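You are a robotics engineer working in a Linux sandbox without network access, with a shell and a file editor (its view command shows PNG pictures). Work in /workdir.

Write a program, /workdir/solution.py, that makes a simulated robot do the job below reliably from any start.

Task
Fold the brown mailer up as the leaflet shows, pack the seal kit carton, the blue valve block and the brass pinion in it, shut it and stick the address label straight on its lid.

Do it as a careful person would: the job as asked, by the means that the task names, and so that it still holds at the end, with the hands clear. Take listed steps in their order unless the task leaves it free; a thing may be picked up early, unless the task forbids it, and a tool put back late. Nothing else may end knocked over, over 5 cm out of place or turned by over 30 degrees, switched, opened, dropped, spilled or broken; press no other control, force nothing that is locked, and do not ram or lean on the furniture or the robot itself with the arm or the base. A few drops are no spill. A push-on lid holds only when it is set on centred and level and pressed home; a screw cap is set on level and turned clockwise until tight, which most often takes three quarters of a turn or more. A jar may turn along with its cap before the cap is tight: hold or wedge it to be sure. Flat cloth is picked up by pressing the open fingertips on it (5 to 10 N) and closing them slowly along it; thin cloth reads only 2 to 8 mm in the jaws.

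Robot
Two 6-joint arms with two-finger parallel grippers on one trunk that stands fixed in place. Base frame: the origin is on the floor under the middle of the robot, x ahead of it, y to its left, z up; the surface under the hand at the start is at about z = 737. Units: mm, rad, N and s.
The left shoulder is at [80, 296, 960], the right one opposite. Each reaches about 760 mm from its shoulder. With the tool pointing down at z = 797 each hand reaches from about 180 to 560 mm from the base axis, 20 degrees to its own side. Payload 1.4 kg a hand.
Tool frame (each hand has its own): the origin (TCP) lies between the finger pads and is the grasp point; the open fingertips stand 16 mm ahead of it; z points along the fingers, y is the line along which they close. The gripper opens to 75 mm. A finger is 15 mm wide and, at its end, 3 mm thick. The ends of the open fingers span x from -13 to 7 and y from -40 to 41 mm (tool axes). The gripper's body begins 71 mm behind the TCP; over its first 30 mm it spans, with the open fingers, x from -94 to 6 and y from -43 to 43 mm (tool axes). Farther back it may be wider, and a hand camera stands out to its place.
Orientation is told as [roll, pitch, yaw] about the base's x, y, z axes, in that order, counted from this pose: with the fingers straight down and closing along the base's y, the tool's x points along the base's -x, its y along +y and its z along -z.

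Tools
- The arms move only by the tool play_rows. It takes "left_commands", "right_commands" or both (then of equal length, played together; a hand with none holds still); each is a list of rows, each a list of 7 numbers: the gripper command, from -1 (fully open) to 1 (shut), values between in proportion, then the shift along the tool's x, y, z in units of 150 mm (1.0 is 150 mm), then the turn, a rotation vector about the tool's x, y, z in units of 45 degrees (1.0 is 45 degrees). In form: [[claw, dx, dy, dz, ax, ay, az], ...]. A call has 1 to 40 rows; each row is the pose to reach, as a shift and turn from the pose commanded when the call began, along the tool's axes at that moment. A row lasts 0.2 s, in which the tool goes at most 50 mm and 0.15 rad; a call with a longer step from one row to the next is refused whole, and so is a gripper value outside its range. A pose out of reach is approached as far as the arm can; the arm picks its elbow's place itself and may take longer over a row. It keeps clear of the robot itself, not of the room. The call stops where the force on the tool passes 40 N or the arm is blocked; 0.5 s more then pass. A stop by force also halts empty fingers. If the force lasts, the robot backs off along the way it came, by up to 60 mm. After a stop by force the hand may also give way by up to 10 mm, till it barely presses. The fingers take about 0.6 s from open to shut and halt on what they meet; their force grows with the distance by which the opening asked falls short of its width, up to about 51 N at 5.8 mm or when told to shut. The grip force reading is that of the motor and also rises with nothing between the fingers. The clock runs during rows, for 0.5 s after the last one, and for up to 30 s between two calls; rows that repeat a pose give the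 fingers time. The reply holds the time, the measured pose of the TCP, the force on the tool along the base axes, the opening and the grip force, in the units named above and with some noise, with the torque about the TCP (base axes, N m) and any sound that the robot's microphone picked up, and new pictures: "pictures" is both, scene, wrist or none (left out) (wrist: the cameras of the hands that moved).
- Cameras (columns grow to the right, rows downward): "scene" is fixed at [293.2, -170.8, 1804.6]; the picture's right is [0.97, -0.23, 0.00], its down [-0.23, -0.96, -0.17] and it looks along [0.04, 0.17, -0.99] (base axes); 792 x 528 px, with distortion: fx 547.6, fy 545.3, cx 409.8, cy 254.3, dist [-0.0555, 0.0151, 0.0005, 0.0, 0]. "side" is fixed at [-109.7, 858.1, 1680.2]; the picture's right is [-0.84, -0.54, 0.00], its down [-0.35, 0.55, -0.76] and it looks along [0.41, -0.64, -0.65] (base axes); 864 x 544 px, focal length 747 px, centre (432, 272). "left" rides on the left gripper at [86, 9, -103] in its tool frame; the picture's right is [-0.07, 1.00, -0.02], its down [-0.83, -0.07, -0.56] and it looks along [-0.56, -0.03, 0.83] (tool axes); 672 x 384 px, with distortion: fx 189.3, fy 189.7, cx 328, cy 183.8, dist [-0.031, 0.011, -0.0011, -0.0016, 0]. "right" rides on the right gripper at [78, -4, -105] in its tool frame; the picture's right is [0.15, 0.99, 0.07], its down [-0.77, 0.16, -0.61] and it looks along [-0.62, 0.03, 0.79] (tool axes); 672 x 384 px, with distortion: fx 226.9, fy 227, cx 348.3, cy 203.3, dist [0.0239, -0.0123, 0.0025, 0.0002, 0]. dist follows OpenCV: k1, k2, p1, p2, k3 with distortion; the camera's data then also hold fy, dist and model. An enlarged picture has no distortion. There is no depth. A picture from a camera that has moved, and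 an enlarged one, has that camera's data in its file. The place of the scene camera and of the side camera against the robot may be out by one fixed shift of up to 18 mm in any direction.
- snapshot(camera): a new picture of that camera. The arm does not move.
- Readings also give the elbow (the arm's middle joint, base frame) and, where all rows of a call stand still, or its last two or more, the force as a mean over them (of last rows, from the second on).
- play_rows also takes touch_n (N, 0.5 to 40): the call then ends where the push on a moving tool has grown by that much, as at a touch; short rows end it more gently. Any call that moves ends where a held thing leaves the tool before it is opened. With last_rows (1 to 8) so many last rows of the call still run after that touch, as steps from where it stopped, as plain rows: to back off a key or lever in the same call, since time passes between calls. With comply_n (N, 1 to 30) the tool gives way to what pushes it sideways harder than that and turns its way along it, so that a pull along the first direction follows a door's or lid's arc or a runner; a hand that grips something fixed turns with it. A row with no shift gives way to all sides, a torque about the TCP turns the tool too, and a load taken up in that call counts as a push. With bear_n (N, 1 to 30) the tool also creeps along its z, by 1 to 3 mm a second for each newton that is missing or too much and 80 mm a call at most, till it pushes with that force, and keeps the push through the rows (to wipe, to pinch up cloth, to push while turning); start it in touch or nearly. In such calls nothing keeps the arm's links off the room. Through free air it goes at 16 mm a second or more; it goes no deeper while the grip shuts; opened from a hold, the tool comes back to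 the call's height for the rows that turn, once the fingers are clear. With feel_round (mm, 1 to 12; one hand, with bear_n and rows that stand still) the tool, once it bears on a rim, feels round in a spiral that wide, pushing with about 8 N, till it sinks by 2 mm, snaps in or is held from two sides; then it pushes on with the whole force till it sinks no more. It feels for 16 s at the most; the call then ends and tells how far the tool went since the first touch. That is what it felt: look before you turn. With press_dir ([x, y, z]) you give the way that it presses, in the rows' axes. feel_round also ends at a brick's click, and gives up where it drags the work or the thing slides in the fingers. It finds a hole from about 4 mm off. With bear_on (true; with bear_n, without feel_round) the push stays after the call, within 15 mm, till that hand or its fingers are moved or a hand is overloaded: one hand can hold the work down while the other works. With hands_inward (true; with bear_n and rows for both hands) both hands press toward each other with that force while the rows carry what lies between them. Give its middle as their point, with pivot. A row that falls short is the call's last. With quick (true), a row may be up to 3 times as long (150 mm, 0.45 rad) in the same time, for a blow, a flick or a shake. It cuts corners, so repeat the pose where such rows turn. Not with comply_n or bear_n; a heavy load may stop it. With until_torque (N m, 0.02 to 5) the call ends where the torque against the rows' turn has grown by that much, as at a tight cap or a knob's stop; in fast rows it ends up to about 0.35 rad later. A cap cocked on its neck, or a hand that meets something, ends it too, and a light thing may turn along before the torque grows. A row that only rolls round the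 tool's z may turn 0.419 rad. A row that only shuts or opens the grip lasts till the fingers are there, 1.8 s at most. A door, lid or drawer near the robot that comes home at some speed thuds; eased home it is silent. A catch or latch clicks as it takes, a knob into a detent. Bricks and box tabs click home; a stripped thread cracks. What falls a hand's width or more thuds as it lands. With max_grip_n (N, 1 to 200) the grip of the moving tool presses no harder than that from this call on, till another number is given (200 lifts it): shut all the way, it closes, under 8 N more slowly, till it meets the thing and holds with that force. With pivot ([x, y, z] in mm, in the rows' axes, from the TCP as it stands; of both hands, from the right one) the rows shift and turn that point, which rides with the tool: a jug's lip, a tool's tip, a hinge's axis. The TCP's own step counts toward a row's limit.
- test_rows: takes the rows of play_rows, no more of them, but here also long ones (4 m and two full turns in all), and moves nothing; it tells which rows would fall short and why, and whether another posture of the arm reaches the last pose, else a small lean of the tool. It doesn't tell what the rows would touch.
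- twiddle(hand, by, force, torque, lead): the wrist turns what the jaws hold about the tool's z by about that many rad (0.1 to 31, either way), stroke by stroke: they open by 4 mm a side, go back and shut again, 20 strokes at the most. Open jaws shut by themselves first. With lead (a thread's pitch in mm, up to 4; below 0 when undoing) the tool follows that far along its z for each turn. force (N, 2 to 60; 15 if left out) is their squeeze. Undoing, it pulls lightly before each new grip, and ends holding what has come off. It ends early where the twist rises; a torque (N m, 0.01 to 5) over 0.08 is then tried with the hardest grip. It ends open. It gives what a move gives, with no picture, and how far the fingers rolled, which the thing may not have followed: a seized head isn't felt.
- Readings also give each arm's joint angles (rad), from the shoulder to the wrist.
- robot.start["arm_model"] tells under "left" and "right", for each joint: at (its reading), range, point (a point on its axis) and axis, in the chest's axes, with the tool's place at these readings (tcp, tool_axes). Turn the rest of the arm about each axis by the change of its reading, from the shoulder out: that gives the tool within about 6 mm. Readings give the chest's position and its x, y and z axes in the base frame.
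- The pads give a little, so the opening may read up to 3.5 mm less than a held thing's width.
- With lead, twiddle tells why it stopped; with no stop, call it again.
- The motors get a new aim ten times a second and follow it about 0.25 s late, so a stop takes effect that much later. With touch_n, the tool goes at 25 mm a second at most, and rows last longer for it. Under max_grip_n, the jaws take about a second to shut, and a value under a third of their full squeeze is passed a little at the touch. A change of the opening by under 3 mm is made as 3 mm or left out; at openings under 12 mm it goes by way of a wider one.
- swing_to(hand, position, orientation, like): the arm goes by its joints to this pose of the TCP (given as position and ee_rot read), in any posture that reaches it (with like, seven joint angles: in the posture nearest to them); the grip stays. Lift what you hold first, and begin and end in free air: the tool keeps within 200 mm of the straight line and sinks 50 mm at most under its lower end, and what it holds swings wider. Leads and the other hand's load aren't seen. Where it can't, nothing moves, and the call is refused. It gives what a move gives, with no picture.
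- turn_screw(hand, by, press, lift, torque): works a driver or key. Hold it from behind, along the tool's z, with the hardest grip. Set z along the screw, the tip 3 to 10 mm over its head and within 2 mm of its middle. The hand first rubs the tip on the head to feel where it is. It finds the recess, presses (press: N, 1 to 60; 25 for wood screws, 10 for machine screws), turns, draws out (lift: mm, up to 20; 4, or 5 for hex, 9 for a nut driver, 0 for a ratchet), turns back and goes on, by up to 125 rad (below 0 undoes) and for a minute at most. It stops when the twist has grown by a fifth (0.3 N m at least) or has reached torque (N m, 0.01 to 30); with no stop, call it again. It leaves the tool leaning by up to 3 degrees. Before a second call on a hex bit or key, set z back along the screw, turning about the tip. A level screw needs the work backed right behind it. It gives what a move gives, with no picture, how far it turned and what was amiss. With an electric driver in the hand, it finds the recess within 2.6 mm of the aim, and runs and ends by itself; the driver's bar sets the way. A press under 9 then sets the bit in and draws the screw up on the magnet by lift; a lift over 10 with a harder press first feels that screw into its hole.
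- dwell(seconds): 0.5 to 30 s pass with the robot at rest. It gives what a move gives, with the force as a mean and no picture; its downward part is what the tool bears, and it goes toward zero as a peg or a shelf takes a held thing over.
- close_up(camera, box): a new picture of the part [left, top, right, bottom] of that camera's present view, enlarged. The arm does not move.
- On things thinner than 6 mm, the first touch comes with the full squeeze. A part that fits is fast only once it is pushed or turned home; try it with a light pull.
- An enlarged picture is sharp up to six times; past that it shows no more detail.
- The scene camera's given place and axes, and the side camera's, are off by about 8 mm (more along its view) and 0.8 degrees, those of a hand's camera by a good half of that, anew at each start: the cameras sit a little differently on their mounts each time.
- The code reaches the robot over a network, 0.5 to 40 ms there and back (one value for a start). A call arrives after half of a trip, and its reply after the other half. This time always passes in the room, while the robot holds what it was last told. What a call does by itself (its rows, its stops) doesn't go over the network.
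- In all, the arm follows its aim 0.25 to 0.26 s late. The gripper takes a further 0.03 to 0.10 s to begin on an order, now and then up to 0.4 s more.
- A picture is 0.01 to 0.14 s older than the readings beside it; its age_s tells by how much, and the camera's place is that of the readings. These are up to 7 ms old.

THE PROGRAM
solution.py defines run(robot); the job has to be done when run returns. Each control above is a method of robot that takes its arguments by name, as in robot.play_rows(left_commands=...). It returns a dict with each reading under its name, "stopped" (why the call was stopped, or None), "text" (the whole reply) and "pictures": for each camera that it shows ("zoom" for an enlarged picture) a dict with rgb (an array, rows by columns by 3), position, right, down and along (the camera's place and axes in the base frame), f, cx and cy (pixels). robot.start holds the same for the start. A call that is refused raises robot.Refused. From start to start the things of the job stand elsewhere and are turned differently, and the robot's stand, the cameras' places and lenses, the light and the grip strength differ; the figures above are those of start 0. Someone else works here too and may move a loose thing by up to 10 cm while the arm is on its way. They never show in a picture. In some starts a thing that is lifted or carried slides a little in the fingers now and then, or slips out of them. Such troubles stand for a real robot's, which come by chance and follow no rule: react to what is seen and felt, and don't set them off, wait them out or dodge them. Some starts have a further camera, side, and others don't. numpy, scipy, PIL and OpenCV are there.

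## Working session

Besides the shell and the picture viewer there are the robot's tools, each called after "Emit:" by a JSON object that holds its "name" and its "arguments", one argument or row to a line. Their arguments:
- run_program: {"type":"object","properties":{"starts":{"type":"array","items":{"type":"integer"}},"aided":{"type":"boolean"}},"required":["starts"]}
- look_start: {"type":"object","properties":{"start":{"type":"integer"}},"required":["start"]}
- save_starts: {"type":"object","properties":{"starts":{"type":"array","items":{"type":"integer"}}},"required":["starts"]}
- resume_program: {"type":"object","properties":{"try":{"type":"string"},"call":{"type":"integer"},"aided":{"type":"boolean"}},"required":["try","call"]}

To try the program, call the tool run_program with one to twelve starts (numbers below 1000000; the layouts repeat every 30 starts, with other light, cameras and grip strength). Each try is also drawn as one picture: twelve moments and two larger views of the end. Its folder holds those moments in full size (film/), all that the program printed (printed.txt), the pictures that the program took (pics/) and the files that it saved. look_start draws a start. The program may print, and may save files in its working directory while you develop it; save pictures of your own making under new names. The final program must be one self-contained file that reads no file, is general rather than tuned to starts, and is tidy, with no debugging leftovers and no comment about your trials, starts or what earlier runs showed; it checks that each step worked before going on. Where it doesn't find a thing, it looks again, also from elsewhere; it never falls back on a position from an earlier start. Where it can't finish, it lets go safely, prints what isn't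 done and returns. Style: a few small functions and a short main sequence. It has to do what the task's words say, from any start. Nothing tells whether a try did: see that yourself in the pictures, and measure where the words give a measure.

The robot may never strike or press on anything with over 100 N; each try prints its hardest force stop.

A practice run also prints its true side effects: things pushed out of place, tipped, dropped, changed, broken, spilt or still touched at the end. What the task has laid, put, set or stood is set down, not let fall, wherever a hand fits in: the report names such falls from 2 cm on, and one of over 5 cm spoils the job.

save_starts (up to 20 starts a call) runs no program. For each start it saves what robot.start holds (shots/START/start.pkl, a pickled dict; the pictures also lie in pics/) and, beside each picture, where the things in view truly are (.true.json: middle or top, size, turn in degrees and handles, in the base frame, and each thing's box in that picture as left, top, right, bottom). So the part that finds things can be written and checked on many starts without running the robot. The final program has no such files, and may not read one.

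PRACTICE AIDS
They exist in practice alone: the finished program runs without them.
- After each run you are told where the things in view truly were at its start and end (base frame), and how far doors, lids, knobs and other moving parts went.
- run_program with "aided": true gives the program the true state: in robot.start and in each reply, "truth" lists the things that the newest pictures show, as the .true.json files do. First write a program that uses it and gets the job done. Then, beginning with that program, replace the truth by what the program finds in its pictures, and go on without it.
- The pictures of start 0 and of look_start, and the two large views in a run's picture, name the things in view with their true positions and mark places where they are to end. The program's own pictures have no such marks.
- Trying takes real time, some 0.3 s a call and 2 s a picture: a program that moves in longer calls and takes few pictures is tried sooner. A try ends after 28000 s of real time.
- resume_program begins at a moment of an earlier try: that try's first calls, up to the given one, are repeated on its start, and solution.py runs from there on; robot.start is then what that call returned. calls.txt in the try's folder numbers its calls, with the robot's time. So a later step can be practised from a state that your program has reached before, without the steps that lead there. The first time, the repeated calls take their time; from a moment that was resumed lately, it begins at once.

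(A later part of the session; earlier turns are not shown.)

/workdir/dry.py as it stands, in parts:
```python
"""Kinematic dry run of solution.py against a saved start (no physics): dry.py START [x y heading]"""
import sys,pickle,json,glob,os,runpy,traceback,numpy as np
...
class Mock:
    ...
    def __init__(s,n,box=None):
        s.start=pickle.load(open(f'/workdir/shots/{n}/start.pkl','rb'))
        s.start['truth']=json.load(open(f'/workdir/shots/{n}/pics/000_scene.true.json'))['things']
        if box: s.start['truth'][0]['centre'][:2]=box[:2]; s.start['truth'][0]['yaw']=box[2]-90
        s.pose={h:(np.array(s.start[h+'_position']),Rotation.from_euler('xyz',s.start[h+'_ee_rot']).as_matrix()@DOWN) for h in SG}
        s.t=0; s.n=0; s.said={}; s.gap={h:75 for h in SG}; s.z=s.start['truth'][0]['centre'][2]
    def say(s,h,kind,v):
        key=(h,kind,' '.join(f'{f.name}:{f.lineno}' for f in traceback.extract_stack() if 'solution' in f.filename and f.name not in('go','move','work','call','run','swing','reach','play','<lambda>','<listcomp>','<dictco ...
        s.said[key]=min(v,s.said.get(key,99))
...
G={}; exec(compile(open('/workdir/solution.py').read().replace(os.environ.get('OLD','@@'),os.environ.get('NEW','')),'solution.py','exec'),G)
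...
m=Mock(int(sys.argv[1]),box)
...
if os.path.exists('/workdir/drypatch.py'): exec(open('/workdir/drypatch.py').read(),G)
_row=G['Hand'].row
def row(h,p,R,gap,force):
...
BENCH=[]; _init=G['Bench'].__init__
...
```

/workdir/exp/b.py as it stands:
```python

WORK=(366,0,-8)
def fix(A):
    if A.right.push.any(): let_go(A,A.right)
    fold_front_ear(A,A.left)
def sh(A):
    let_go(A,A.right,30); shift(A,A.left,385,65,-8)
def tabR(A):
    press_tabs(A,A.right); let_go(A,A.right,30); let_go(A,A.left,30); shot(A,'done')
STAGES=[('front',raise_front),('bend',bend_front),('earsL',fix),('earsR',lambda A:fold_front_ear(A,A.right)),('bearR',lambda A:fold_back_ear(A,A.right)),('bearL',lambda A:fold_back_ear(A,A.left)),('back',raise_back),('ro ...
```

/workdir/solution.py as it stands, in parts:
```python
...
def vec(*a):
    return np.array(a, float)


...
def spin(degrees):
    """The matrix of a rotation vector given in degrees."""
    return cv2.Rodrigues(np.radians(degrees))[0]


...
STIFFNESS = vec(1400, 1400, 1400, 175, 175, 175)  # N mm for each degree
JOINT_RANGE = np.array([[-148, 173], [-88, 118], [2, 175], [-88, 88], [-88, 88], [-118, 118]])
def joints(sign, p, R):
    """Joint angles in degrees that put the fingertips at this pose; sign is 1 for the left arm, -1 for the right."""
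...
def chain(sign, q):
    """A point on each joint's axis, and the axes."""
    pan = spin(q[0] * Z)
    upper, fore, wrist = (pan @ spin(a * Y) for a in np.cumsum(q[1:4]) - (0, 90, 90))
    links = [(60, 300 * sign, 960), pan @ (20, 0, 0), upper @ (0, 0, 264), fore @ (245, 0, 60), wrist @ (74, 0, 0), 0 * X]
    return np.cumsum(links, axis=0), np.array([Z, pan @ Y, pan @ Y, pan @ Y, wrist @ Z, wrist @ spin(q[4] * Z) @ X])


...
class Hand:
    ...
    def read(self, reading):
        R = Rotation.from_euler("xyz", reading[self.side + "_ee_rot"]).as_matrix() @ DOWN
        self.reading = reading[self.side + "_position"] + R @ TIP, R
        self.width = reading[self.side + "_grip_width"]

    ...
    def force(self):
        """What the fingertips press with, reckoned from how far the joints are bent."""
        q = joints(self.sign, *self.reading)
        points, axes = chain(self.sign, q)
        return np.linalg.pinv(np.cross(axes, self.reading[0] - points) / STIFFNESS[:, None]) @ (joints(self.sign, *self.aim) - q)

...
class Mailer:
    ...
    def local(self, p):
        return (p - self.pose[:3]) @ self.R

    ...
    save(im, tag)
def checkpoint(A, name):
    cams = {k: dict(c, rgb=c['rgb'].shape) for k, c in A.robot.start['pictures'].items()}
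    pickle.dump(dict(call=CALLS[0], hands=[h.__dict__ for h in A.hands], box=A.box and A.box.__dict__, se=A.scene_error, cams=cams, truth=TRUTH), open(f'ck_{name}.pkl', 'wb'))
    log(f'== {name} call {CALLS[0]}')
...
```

View /workdir/pics/m.png

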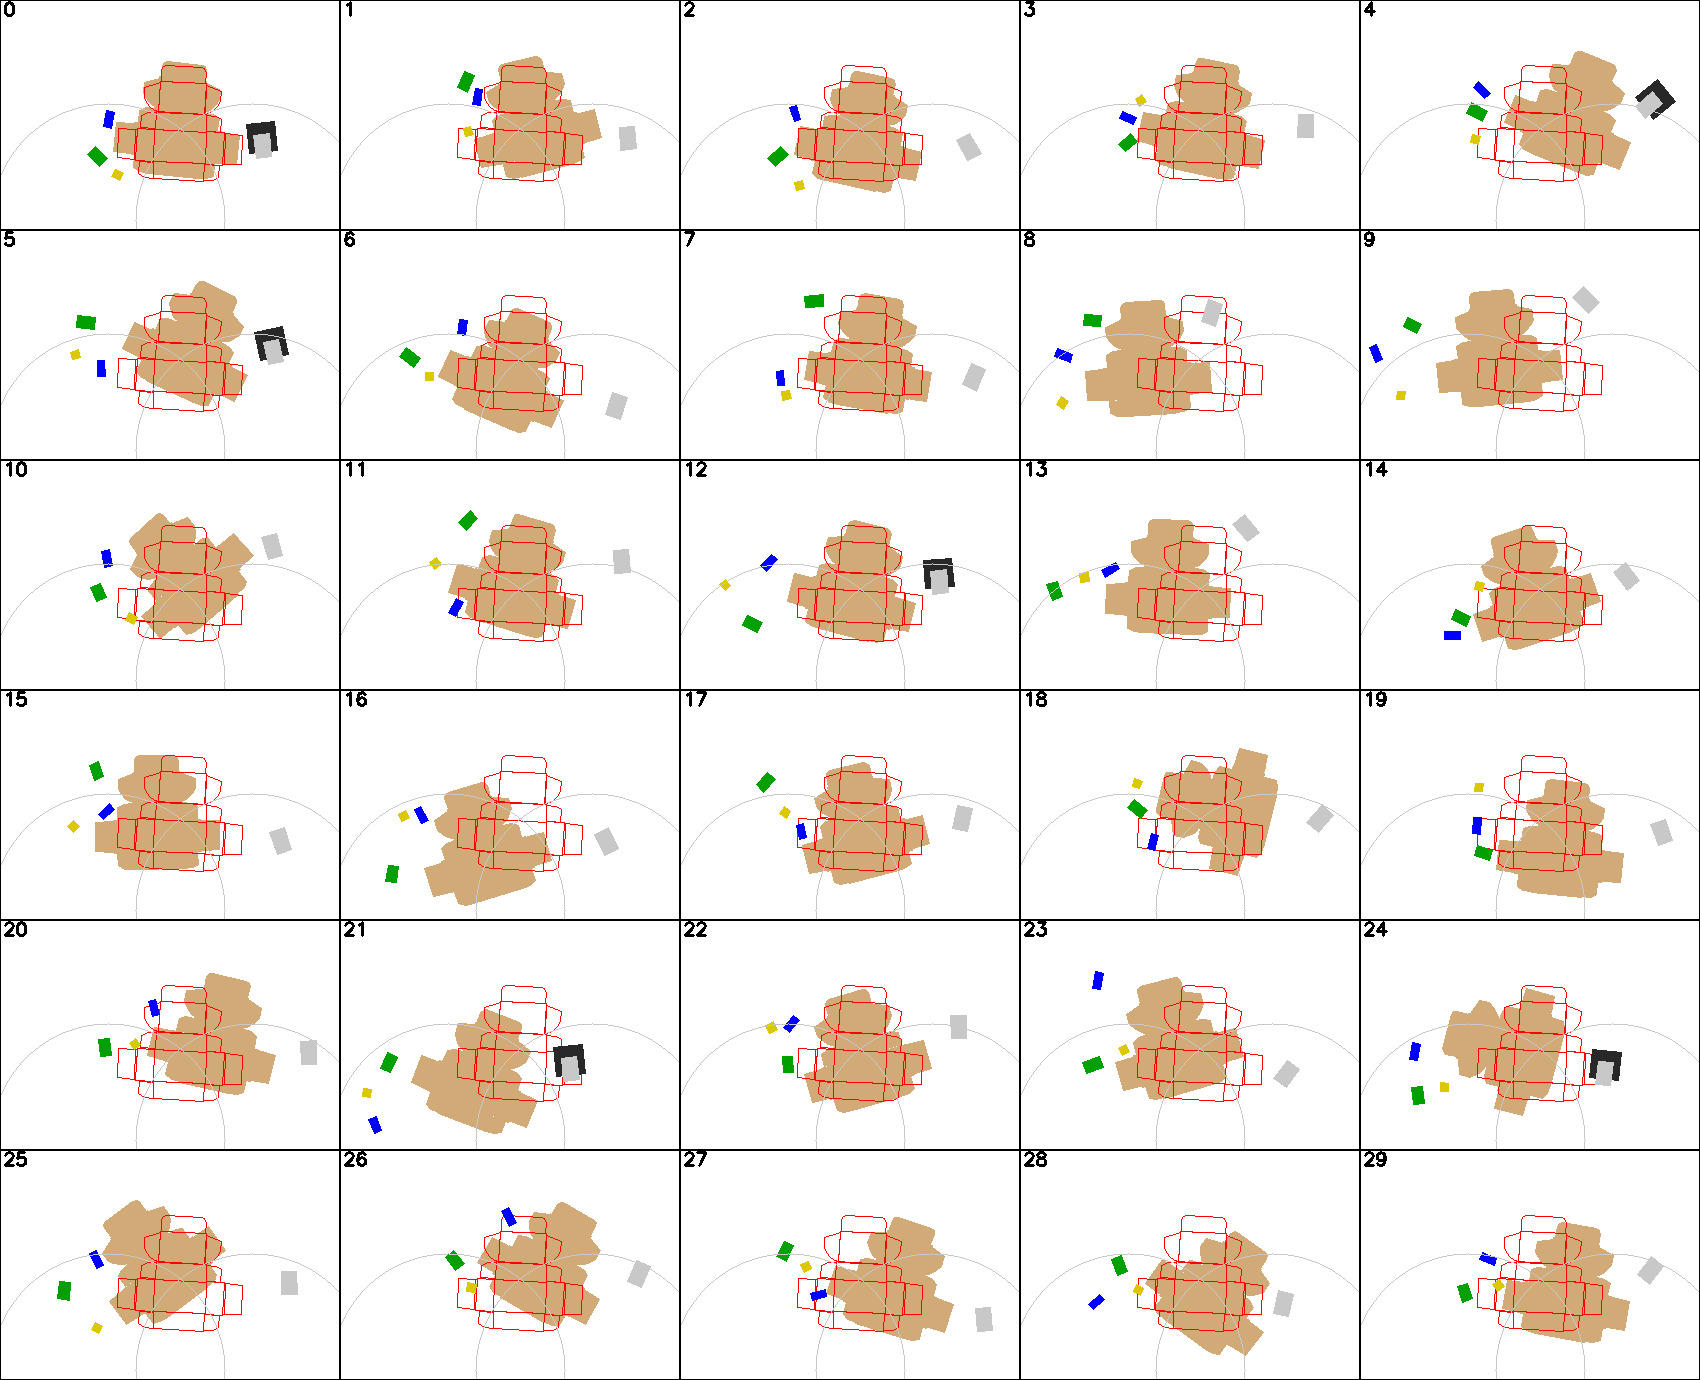

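View /workdir/pics/a.png

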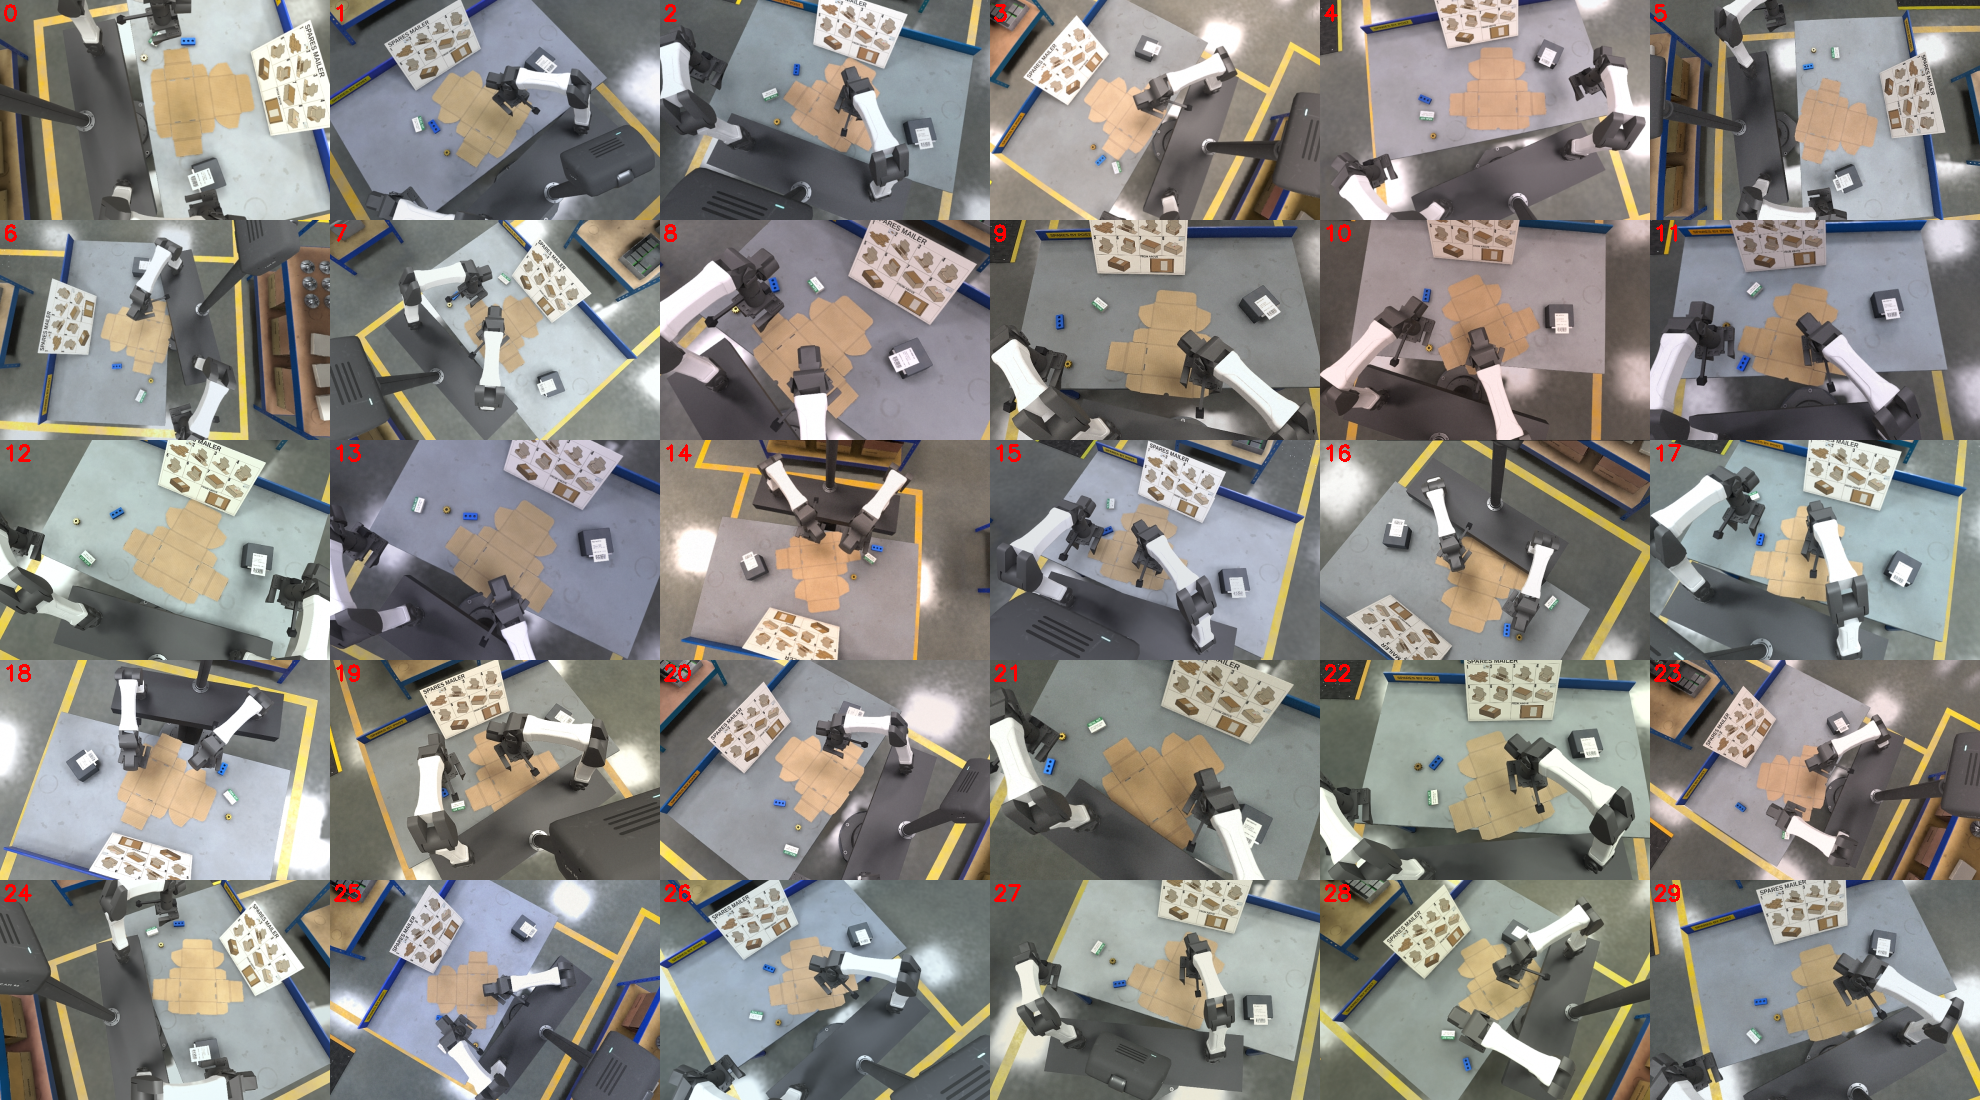

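```bash
cd /workdir && nproc && free -g | head -2 && cat > feas.py <<'E'
"""feas.py [x]: per stage, least joint leeway over box poses (y across, heading down). Uses solution.py's STAGES at WORK."""
import sys,re
XS=[float(a) for a in sys.argv[1:]] or [366]; sys.argv=['dry','0']
src=open('/workdir/dry.py').read()
exec(src[:src.index("_row=G['Hand'].row")])
Mock.check=lambda s,h:0
REC={}; cur=[None]; BENCH=[]; _init=G['Bench'].__init__
def init(s,r): _init(s,r); BENCH.append(s)
G['Bench'].__init__=init; G['Hand'].at=property(lambda h:h.p); G['Hand'].axes=property(lambda h:h.R)
G['checkpoint']=lambda A,n:cur.__setitem__(0,n)
_aim=G['Hand'].aim_for
def aim(h,p,R,force):
    b=BENCH[0].box
    if np.linalg.norm(p-m.start[h.side+'_position'])>25:
        fr=[f'{f.name}:{f.lineno}' for f in traceback.extract_stack() if 'solution' in f.filename and f.name not in('go','move','work','call','run','swing','reach','play','<lambda>','<listcomp>','<dictcomp>','steps','row','<genexpr>')]
        k=(h.sign,*(b.local(p)/25).round(),*((b.R.T@R)*6).round().ravel(),*(force/4).round())
        REC.setdefault(cur[0],{}).setdefault(k,(h.sign,b.local(p),b.R.T@R,force@b.R,h.contact.copy(),h.side[0]+':'+fr[-1]))
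    return _aim(h,p,R,force)
G['Hand'].aim_for=aim; G['run'](m)
def worst(a):
    st,x,y,hd=a; B=spin(hd*Z); best=(99,'')
    for s,p,R,f,c,tag in REC[st].values():
        p=vec(x,y,738)+B@p; R=B@R; q=joints(s,p,R); far=q[2]-24
        if f.any():
            P,A=chain(s,q); q=q+np.cross(A,p+R@c-P)@(B@f)/STIFFNESS
        v=np.r_[np.minimum(q-JOINT_RANGE[:,0],JOINT_RANGE[:,1]-q),min(far,q[2]-20)]
        best=min(best,(v.min(),tag+'/'+'123456F'[v.argmin()]))
    return best
from multiprocessing import Pool
from collections import Counter
ys=range(-50,201,50); hs=range(20,-51,-10)
only=os.environ.get('ST','').split() or list(REC)
with Pool() as P:
  for x in XS:
    res={st:P.map(worst,[(st,x,y,h) for h in hs for y in ys]) for st in only}
    print('x',x,'y',list(ys)); print('    '+''.join(st.ljust(20) for st in only))
    for i,h in enumerate(hs): print(f'{h:3d} '+' |'.join(''.join((f'{min(v,99):3.0f}' if v>0 else ' '+t[0]+t[-1]) for v,t in res[st][i*len(ys):(i+1)*len(ys)]) for st in only))
    if os.environ.get('WHO'):
        for st in only: print(st,*[f'{t}x{n}' for t,n in Counter(t for v,t in res[st] if -12<v<3).most_common(6)])
E
./mk exp/b.py; sed -i 's/shift(A,A.left,385,65,-8)/pass/' solution.py; time WHO=1 ST="front bend earsL earsR bearR bearL back rollL rollR" python3 feas.py 366
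```

```text
2
               total        used        free      shared  buff/cache   available
Mem:               3           0           3           0           0           3
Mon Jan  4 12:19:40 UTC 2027
x 366.0 y [-50, 0, 50, 100, 150, 200]
    front               bend                earsL               earsR               bearR               bearL               back                rollL               rollR               
 20  l3 l3 l3  5 14 19 | r4  2  8 12  2 rF |  2 12 16 12 11 13 |  2 12 20 24 19  7 | 14  8 rF rF rF rF | r6  8 15 19 14 rF | r4 rF rF rF rF rF | 26 19 13 11 11 13 | 19 22 23 21 17 14
 10   7  9 13 21 24 24 |  9 16 22 24 18 rF | 12 23 19 17 18 18 | 12 23 31 23 10 l6 | 23 21 15 rF rF rF |  8 18 25 17  5 l6 |  8  1 rF rF rF rF | 29 23 19 17 18 22 | 29 30 29 23 19 19
  0  23 25 30 31 22 13 | 19 27 31 23 17 14 | 24 28 25 24 18  4 | 24 28 24 12  0 l6 | 30 28 19  7 rF l6 | 19 28 19  7 l6 l6 | 16 12  5 rF rF rF | 25 29 26 25 27 23 | 23 25 30 26 24 24
-10  34 32 26 18 10  2 | 27 36 30 23 19  6 | 31 35 31 18  5 l6 | 19 23 12  2 l6 l6 | 25 18  8 l6 l6 l6 | 15 18  8 l6 l6 l6 |  5 20 15  8 rF rF | 23 31 29 25 21 15 | 19 23 29 31 29 28
-20  20 16 11  5 l4 l4 | 31 33 29 18  6 l6 | 31 27 16  5 l6 l6 | 16 12  2 l6 l6 l6 | 15  8 l6 l6 l6 l6 | lF  8 l6 l6 l6 l6 | lF  4 20 19 11 rF | 23 22 19 16 11  5 | 13 19 26 31 29 20
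-30   1 l4 l4 l4 l4 l4 | 25 22 15  4 l6 l6 | 22 13  3 l6 l6 l6 |  9  2 l6 l6 l6 l6 |  2 l6 l6 l6 l6 l6 | lF lF lF l6 l6 l6 | lF lF  6 20 20  9 |  7  7  6  3 l4 l4 | 11 15 13  9  6  3
-40  l4 l4 l4 l4 l4 l4 | 16 10  1 l6 l6 l6 |  9  1 l6 l6 l6 l6 | l6 l6 l6 l6 l6 l6 | l4 l4 l4 l4 l4 l4 | l4 l4 l4 l4 l4 l4 | lF lF lF 12  9  5 | lF l4 l4 l4 l4 l4 | r6 r6 r6 r6 r6 r6
-50  l4 l4 l4 l4 l4 l4 |  5 l6 l6 l6 l6 l6 | l6 l6 l6 l6 l6 l6 | l4 l4 l6 l6 l6 l6 | l4 l4 l4 l4 l4 l6 | l4 l4 l4 l4 l4 l6 | lF lF lF lF r6 r4 | lF l4 l4 l4 l4 l4 | r6 r6 r6 r6 r6 r4
front l:raise_front:535/4x5 l:raise_front:531/3x3 l:raise_front:533/4x2
bend l:bend_front:548/6x6 r:hold_down:494/Fx3 r:let_go:500/4x2
earsL l:fold_front_ear:568/6x7 r:let_go:500/6x1
earsR l:let_go:500/6x11 r:fold_front_ear:561/6x1
bearR r:fold_back_ear:582/Fx7 l:let_go:500/6x7 r:fold_back_ear:584/Fx1 l:let_go:500/4x1
bearL l:hold_down:494/6x7 l:fold_back_ear:584/Fx3 r:let_go:500/6x1 r:hold_down:493/Fx1 l:fold_back_ear:582/Fx1
back r:raise_back:593/Fx8 r:raise_back:592/Fx7 l:raise_back:592/Fx7 l:raise_back:593/Fx3 r:raise_back:593/4x2 r:raise_back:597/6x1
rollL l:lift_edge:507/4x4 l:lift_edge:507/Fx2 l:lift_edge:512/4x1
rollR r:tip_box:610/6x5
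real	0m2.101s
user	0m2.761s
sys	0m0.048s
```

```bash
cd /workdir && ls && wc -l src/* exp/* && cat mk last
```

```text
__pycache__
ba.py
cal0.py
cal1.py
dry.py
exp
feas.py
fit0.py
geo.py
kin0.py
last
lay.py
mk
mont.py
old
pics
runs
scan
shots
solution.py
src
start0
t.py
tab.py
   43 src/bench.py
   91 src/dev.py
   24 src/find.py
  177 src/fold.py
   86 src/kin.py
   60 src/label.py
   96 src/model.py
  129 src/motion.py
   92 src/shut.py
  100 src/vision.py
   11 exp/a.py
   10 exp/b.py
   11 exp/c.py
   13 exp/d.py
   21 exp/e1.py
   42 exp/e10.py
   38 exp/e2.py
   54 exp/e3.py
   21 exp/e4.py
   44 exp/e5.py
   35 exp/e6.py
   18 exp/e7.py
   30 exp/e8.py
   25 exp/e9.py
   14 exp/t.py
 1285 total
#!/usr/bin/env python3
# mk exp.py [stop=STAGE] [from=RUN:STAGE]
import sys,os,base64,pickle
os.chdir('/workdir'); o=dict(a.split('=') for a in sys.argv[1:] if '=' in a); fs=[a for a in sys.argv[1:] if '=' not in a]
s=''.join(open(f).read() for f in [f'src/{n}.py' for n in 'kin motion model vision bench find fold pack shut label dev'.split() if os.path.exists(f'src/{n}.py')]+fs)
res=None
if 'from' in o:
    run,st=o['from'].split(':'); b=open(f'runs/{run}/ck_{st}.pkl','rb').read(); res=(o.get('as',st),base64.b64encode(b).decode()); print('resume',run,'call',pickle.loads(b)['call'])
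s+=f'\nRESUME={res!r}\nSTOP={o.get("stop")!r}\n'
open('solution.py','w').write(s); compile(s,'solution.py','exec'); os.system('date')
#!/bin/bash
# last [n runs] [cols] [width]
cd /workdir; rm -f pics/m.png; date; ds=$(ls -d runs/* | sort -V | tail -${1:-1}); for d in $ds; do echo "== $d"; cut -c1-300 $d/log.txt; done; f=$(find $ds -name 's[0-9]*.jpg' | sort -V); [ -n "$f" ] && ./mont.py ${2:-3} ${3:-520} $f; true
```

```bash
cd /workdir && cat src/kin.py src/motion.py src/model.py
```

```text
import re

import cv2
import numpy as np
from scipy import ndimage
from scipy.spatial.transform import Rotation

X, Y, Z = np.eye(3)
LEVEL = X + Y


class Failed(Exception):
    """A step could not be done."""


# ---------------------------------------------------------------- geometry

def vec(*a):
    return np.array(a, float)


def unit(v):
    return np.asarray(v) / np.linalg.norm(v, axis=-1, keepdims=True)


def spin(degrees):
    """The matrix of a rotation vector given in degrees."""
    return cv2.Rodrigues(np.radians(degrees))[0]


def toward(a, b, degrees):
    """The direction that lies so many degrees from a toward b."""
    return a * np.cos(np.radians(degrees)) + b * np.sin(np.radians(degrees))


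def attitude(pointing, camera_side):
    """Tool axes with the fingers along `pointing` and the hand camera toward `camera_side`."""
    z = unit(pointing)
    y = unit(np.cross(z, camera_side))
    return np.column_stack([np.cross(y, z), y, z])


# ---------------------------------------------------------------- arms

DOWN = attitude(-Z, -X)
TIP = vec(-2, 0, 16)
STIFFNESS = vec(1400, 1400, 1400, 175, 175, 175)  # N mm for each degree
JOINT_RANGE = np.array([[-148, 173], [-88, 118], [2, 175], [-88, 88], [-88, 88], [-118, 118]])


def joints(sign, p, R):
    """Joint angles in degrees that put the fingertips at this pose; sign is 1 for the left arm, -1 for the right."""
    w = p - R @ (TIP + (44, 0, 166.3)) - (60, 300 * sign, 960)
    pan = np.arctan2(w[1], w[0])
    out, across = vec(np.cos(pan), np.sin(pan), 0), vec(-np.sin(pan), np.cos(pan), 0)
    pitch = np.arctan2(-R[2, 2], R[:, 2] @ out)
    r, h = w @ out - 20 - 74 * np.cos(pitch), w[2] + 74 * np.sin(pitch)
    upper, fore, d = 264, np.hypot(245, 60), np.clip(np.hypot(r, h), 20, 516.2)
    shoulder = np.arctan2(r, h) - np.arccos((upper ** 2 + d ** 2 - fore ** 2) / (2 * upper * d))
    elbow = np.pi - np.arccos((upper ** 2 + fore ** 2 - d ** 2) / (2 * upper * fore)) + np.arctan2(60, 245)
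    under = -np.sin(pitch) * out - np.cos(pitch) * Z
    roll = np.arctan2(-under @ R[:, 1], under @ R[:, 0])
    return np.degrees([pan, shoulder, elbow, pitch - shoulder - elbow + np.pi / 2, np.arcsin(R[:, 2] @ across), roll])


def chain(sign, q):
    """A point on each joint's axis, and the axes."""
    pan = spin(q[0] * Z)
    upper, fore, wrist = (pan @ spin(a * Y) for a in np.cumsum(q[1:4]) - (0, 90, 90))
    links = [(60, 300 * sign, 960), pan @ (20, 0, 0), upper @ (0, 0, 264), fore @ (245, 0, 60), wrist @ (74, 0, 0), 0 * X]
    return np.cumsum(links, axis=0), np.array([Z, pan @ Y, pan @ Y, pan @ Y, wrist @ Z, wrist @ spin(q[4] * Z) @ X])


def bent(sign, p, R, bends):
    """Where a pose of the fingertips gets to when the joints turn on by `bends`."""
    points, axes = chain(sign, joints(sign, p, R))
    for point, axis, bend in zip(points[::-1], axes[::-1], bends[::-1]):
        turn = spin(axis * bend)
        p, R = point + turn @ (p - point), turn @ R
    return p, R


def leeway(sign, p, R):
    """Degrees that the joints have left at this pose; below zero it is out of reach."""
    q = joints(sign, p, R)
    return min(*(q - JOINT_RANGE[:, 0]), *(JOINT_RANGE[:, 1] - q), q[2] - 24)


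def to(p=None, R=None, gap=None, force=0 * X, speed=150, wait=0):
    """A waypoint of the fingertips and the force they press with there; a pose or gap left out stays."""
    return p, R, gap, force, speed, wait


class Hand:
    """One arm. `at` and `axes` tell where its fingertips are; `p`, `R`, `gap` and `push` what they were told."""

    def __init__(self, side, reading):
        self.side, self.sign = side, 1 if side == "left" else -1
        self.error = np.zeros(17)  # joint zeros, shift and tilt of the shoulder, shift and turn of the camera
        self.contact = 0 * X  # from the fingertips to where the hand presses, in its own axes
        self.read(reading)
        self.gap = self.width
        self.relax()

    def read(self, reading):
        R = Rotation.from_euler("xyz", reading[self.side + "_ee_rot"]).as_matrix() @ DOWN
        self.reading = reading[self.side + "_position"] + R @ TIP, R
        self.width = reading[self.side + "_grip_width"]

    def relax(self):
        self.aim, self.push = self.reading, 0 * X
        self.p, self.R = self.true(*self.aim)

    @property
    def at(self):
        return self.true(*self.reading)[0]

    @property
    def axes(self):
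        return self.true(*self.reading)[1]

    @property
    def force(self):
        """What the fingertips press with, reckoned from how far the joints are bent."""
        q = joints(self.sign, *self.reading)
        points, axes = chain(self.sign, q)
        return np.linalg.pinv(np.cross(axes, self.reading[0] - points) / STIFFNESS[:, None]) @ (joints(self.sign, *self.aim) - q)

    def true(self, p, R):
        """The true pose that goes with one read from the motors."""
        p, R = bent(self.sign, p, R, self.error[:6])
        shoulder, tilt = vec(60, 300 * self.sign, 960), spin([*self.error[9:11], 0])
        return shoulder + self.error[6:9] + tilt @ (p - shoulder), tilt @ R

    def aim_for(self, p, R, force):
        """The pose to tell the motors, so that the soft joints press with `force` at the true pose (p, R)."""
        shoulder, tilt = vec(60, 300 * self.sign, 960), spin([*self.error[9:11], 0])
        p, R = shoulder + (p - shoulder - self.error[6:9]) @ tilt, tilt.T @ R
        points, axes = chain(self.sign, joints(self.sign, p, R))
        return bent(self.sign, p, R, np.cross(axes, p + R @ self.contact - points) @ force / STIFFNESS - self.error[:6])

    def steps(self, waypoints):
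        """One (place, axes, gap, force) for each row along the waypoints."""
        steps = [(self.p, self.R, self.gap, self.push)]
        for *goal, speed, wait in waypoints:
            p, R, gap, force = steps[-1]
            p1, R1, gap1, force1 = (old if new is None else new for old, new in zip(steps[-1], goal))
            turn = Rotation.from_matrix(R.T @ R1).as_rotvec(degrees=True)
            (a, A), (b, B) = self.aim_for(p, R, force), self.aim_for(p1, R1, force1)
            count = max(np.linalg.norm(p1 - p) / (0.2 * speed), np.linalg.norm(b - a) / 35,
                        Rotation.from_matrix(A.T @ B).magnitude() / 0.12, abs(gap1 - gap) / 25, 1)
            for k in np.linspace(0, 1, int(np.ceil(count)) + 1)[1:]:
                steps.append((p + (p1 - p) * k, R @ spin(turn * k), gap + (gap1 - gap) * k, force + (force1 - force) * k))
            steps += steps[-1:] * round(wait / 0.2)
        return steps[1:]

    def row(self, p, R, gap, force):
        (p0, R0), (p, R) = self.aim, self.aim_for(p, R, force)
        shift = (p - R @ TIP - p0 + R0 @ TIP) @ R0 / 150
        turn = Rotation.from_matrix(R0.T @ R).as_rotvec(degrees=True) / 45
        return [float(v) for v in (np.clip(1 - gap / 37.5, -1, 1), *shift, *turn)]


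class Arms:
    def __init__(self, robot):
        self.robot, self.heard = robot, ""
        self.left, self.right = self.hands = [Hand(side, robot.start) for side in ("left", "right")]

    def note(self, reply):
        """Takes the readings from a reply. A thing that leaves the fingers shows in their width, so that stop is let pass."""
        self.heard += reply["text"]
        trouble = reply["stopped"] or "out of reach" in reply["text"] and "a pose was out of reach"
        for hand in self.hands:
            hand.read(reply)
            if trouble:
                hand.relax()
        if trouble and "left the tool" not in trouble:
            raise Failed(trouble)

    def swing(self, hand, p, R):
        """Goes through free air by the joints."""
        place, axes = aim = hand.aim_for(p, R, 0 * X)
        angles = Rotation.from_matrix(axes @ DOWN).as_euler("xyz")
        self.note(self.robot.swing_to(hand=hand.side, position=(place - axes @ TIP).tolist(), orientation=angles.tolist()))
        hand.p, hand.R, hand.push, hand.aim = p, R, 0 * X, aim

    def move(self, paths, **options):
        """Plays {hand: waypoints} together."""
        self.play({hand: hand.steps(path) for hand, path in paths.items()}, **options)

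    def play(self, steps, **options):
        count = min(max(map(len, steps.values())), 40)
        part = {hand: steps.get(hand) or hand.steps([to(force=None)]) for hand in self.hands}
        part = {hand: (s + s[-1:] * count)[:count] for hand, s in part.items()}
        reply = self.robot.play_rows(**{h.side + "_commands": [h.row(*step) for step in s] for h, s in part.items()}, **options)
        for hand, s in part.items():
            hand.p, hand.R, hand.gap, hand.push = s[-1]
            hand.aim = hand.aim_for(hand.p, hand.R, hand.push)
        self.note(reply)
        rest = {hand: s[count:] for hand, s in steps.items()}
        if reply["stopped"]:
            log('stop', reply["stopped"][:60])  #DEV
            row = int(re.search(r"row (\d+)", reply["stopped"])[1])
            rest = {hand: hand.steps([to(*s[row - 1])]) + steps.get(hand, [])[row:] for hand, s in part.items()}
        if any(rest.values()):
            self.play(rest, **options)

    def go(self, hand, *waypoints, **options):
        self.move({hand: waypoints}, **options)

    def settle(self, hand):
        """Makes up for what friction keeps a free hand short of its goal, and returns that much."""
        short = hand.p - hand.at
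        self.go(hand, to(hand.p + short))
        return short


# ---------------------------------------------------------------- the mailer

def blank():
    """The panels of the flat blank: name -> (parent, the way it lies from its crease, crease, outline).
    x runs from the middle of the floor toward the lid, y to the left."""
    def across(*half):
        return np.array(half + tuple((x, -y) for x, y in half[::-1]))

    def along(*half):
        return np.array(half + tuple((-x, y) for x, y in half[::-1]))

    panels = {"floor": (None, X, 0, across((-66.5, 108.3), (66.5, 108.3))),
              "front": ("floor", -X, 66.5, across((-138.4, 105), (-66.5, 105))),
              "back": ("floor", X, 66.5, across((66.5, 105), (139.4, 105))),
              "lid": ("back", X, 139.4, across((139.4, 97), (268.5, 97))),
              "tuck": ("lid", X, 268.5, across((268.5, 92.3), (315.6, 92.3), (329.7, 85.8), (335.6, 72.5)))}
    ear = np.array([(69.5, 105), (69.5, 166.6), (120.8, 166.6), (134.3, 141.5), (136.7, 105)])
    wing = np.array([(141.5, 97), (146.6, 114.9), (157, 130.4), (175.8, 147), (196.7, 160.3), (239.6, 160.3), (262, 97)])
    for side, s in ("left", 1), ("right", -1):
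        panels[side + " front ear"] = "front", s * Y, 105, ear * (-1, s)
        panels[side + " back ear"] = "back", s * Y, 105, ear * (1, s)
        panels[side + " wing"] = "lid", s * Y, 97, wing * (1, s)
        panels[side + " outer"] = "floor", s * Y, 108.3, along((67.4, 108.3), (67.4, 181.3)) * (1, s)
        panels[side + " top"] = side + " outer", s * Y, 181.3, along((63.6, 181.3), (63.4, 188)) * (1, s)
        panels[side + " inner"] = side + " top", s * Y, 188, along((63.4, 188), (60.5, 258.4)) * (1, s)
    return panels


PANELS = blank()


class Mailer:
    """Where the mailer lies (x, y, the table's height, heading) and how far each crease is folded."""

    def __init__(self, *pose):
        self.pose = vec(*pose)
        self.fold = {name: np.zeros(1) for name in PANELS}

    @property
    def R(self):
        return spin(self.pose[3] * Z)

    def __call__(self, *p):
        """From the mailer's axes to the robot's."""
        return self.pose[:3] + np.squeeze(p) @ self.R.T

    def local(self, p):
        return (p - self.pose[:3]) @ self.R

    def frames(self):
        """For each panel the axes and the origin that carry it from the flat blank to its place."""
        frames = {None: (self.R, self(0, 0, 1.5))}
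        for name, (parent, out, crease, _) in PANELS.items():
            R, origin = frames[parent]
            turned = R @ spin(vec(out[1], -out[0], 0) * self.fold[name])
            frames[name] = turned, origin + (R - turned) @ out * crease
        return frames

    def faces(self):
        """Each panel's corners and normal."""
        frames = self.frames()
        return [(frames[name][1] + panel[3] @ frames[name][0].T[:2], frames[name][0][:, 2]) for name, panel in PANELS.items()]


def covered(faces, eye, points):
    """Which rays from the eye through these points meet one of the faces."""
    hit = np.zeros(len(points), bool)
    for corners, normal in faces:
        depth = (corners[0] - eye) @ normal / ((points - eye) @ normal + 1e-9)
        inward = np.cross(normal, np.roll(corners, -1, 0) - corners)
        sides = (eye + (points - eye) * depth[:, None]) @ inward.T - (corners * inward).sum(1)
        hit |= (depth > 0) & ((sides >= 0).all(1) | (sides <= 0).all(1))
    return hit


def silhouette(faces, eye, thickness):
    """Points of the faces' edges that stand against the background, as weights of the corners;
    also the shift from the middle of the card to its skin, and the directions along and out of the edges."""
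    corners = np.vstack([c for c, _ in faces])
    rows, first, pick = [], 0, np.eye(len(corners))
    for face, normal in faces:
        for i in range(len(face)):
            a, b = first + i, first + (i + 1) % len(face)
            edge = corners[b] - corners[a]
            out = unit(np.cross(edge, corners[a] - eye))
            out *= np.sign(out @ (corners[a] - face.mean(0)))
            rest = normal * np.sign(normal @ out) * thickness / 2, unit(edge), out
            for k in np.linspace(0, 1, int(np.linalg.norm(edge) / 4) + 2)[1:-1]:
                rows.append((pick[a] * (1 - k) + pick[b] * k, *rest))
        first += len(face)
    weights, skin, along, out = map(np.array, zip(*rows))
    points = weights @ corners
    free = ~covered(faces, eye, points + out) & ~covered(faces, eye, points + 4 * out)
    return weights[free], skin[free], along[free], out[free]
```

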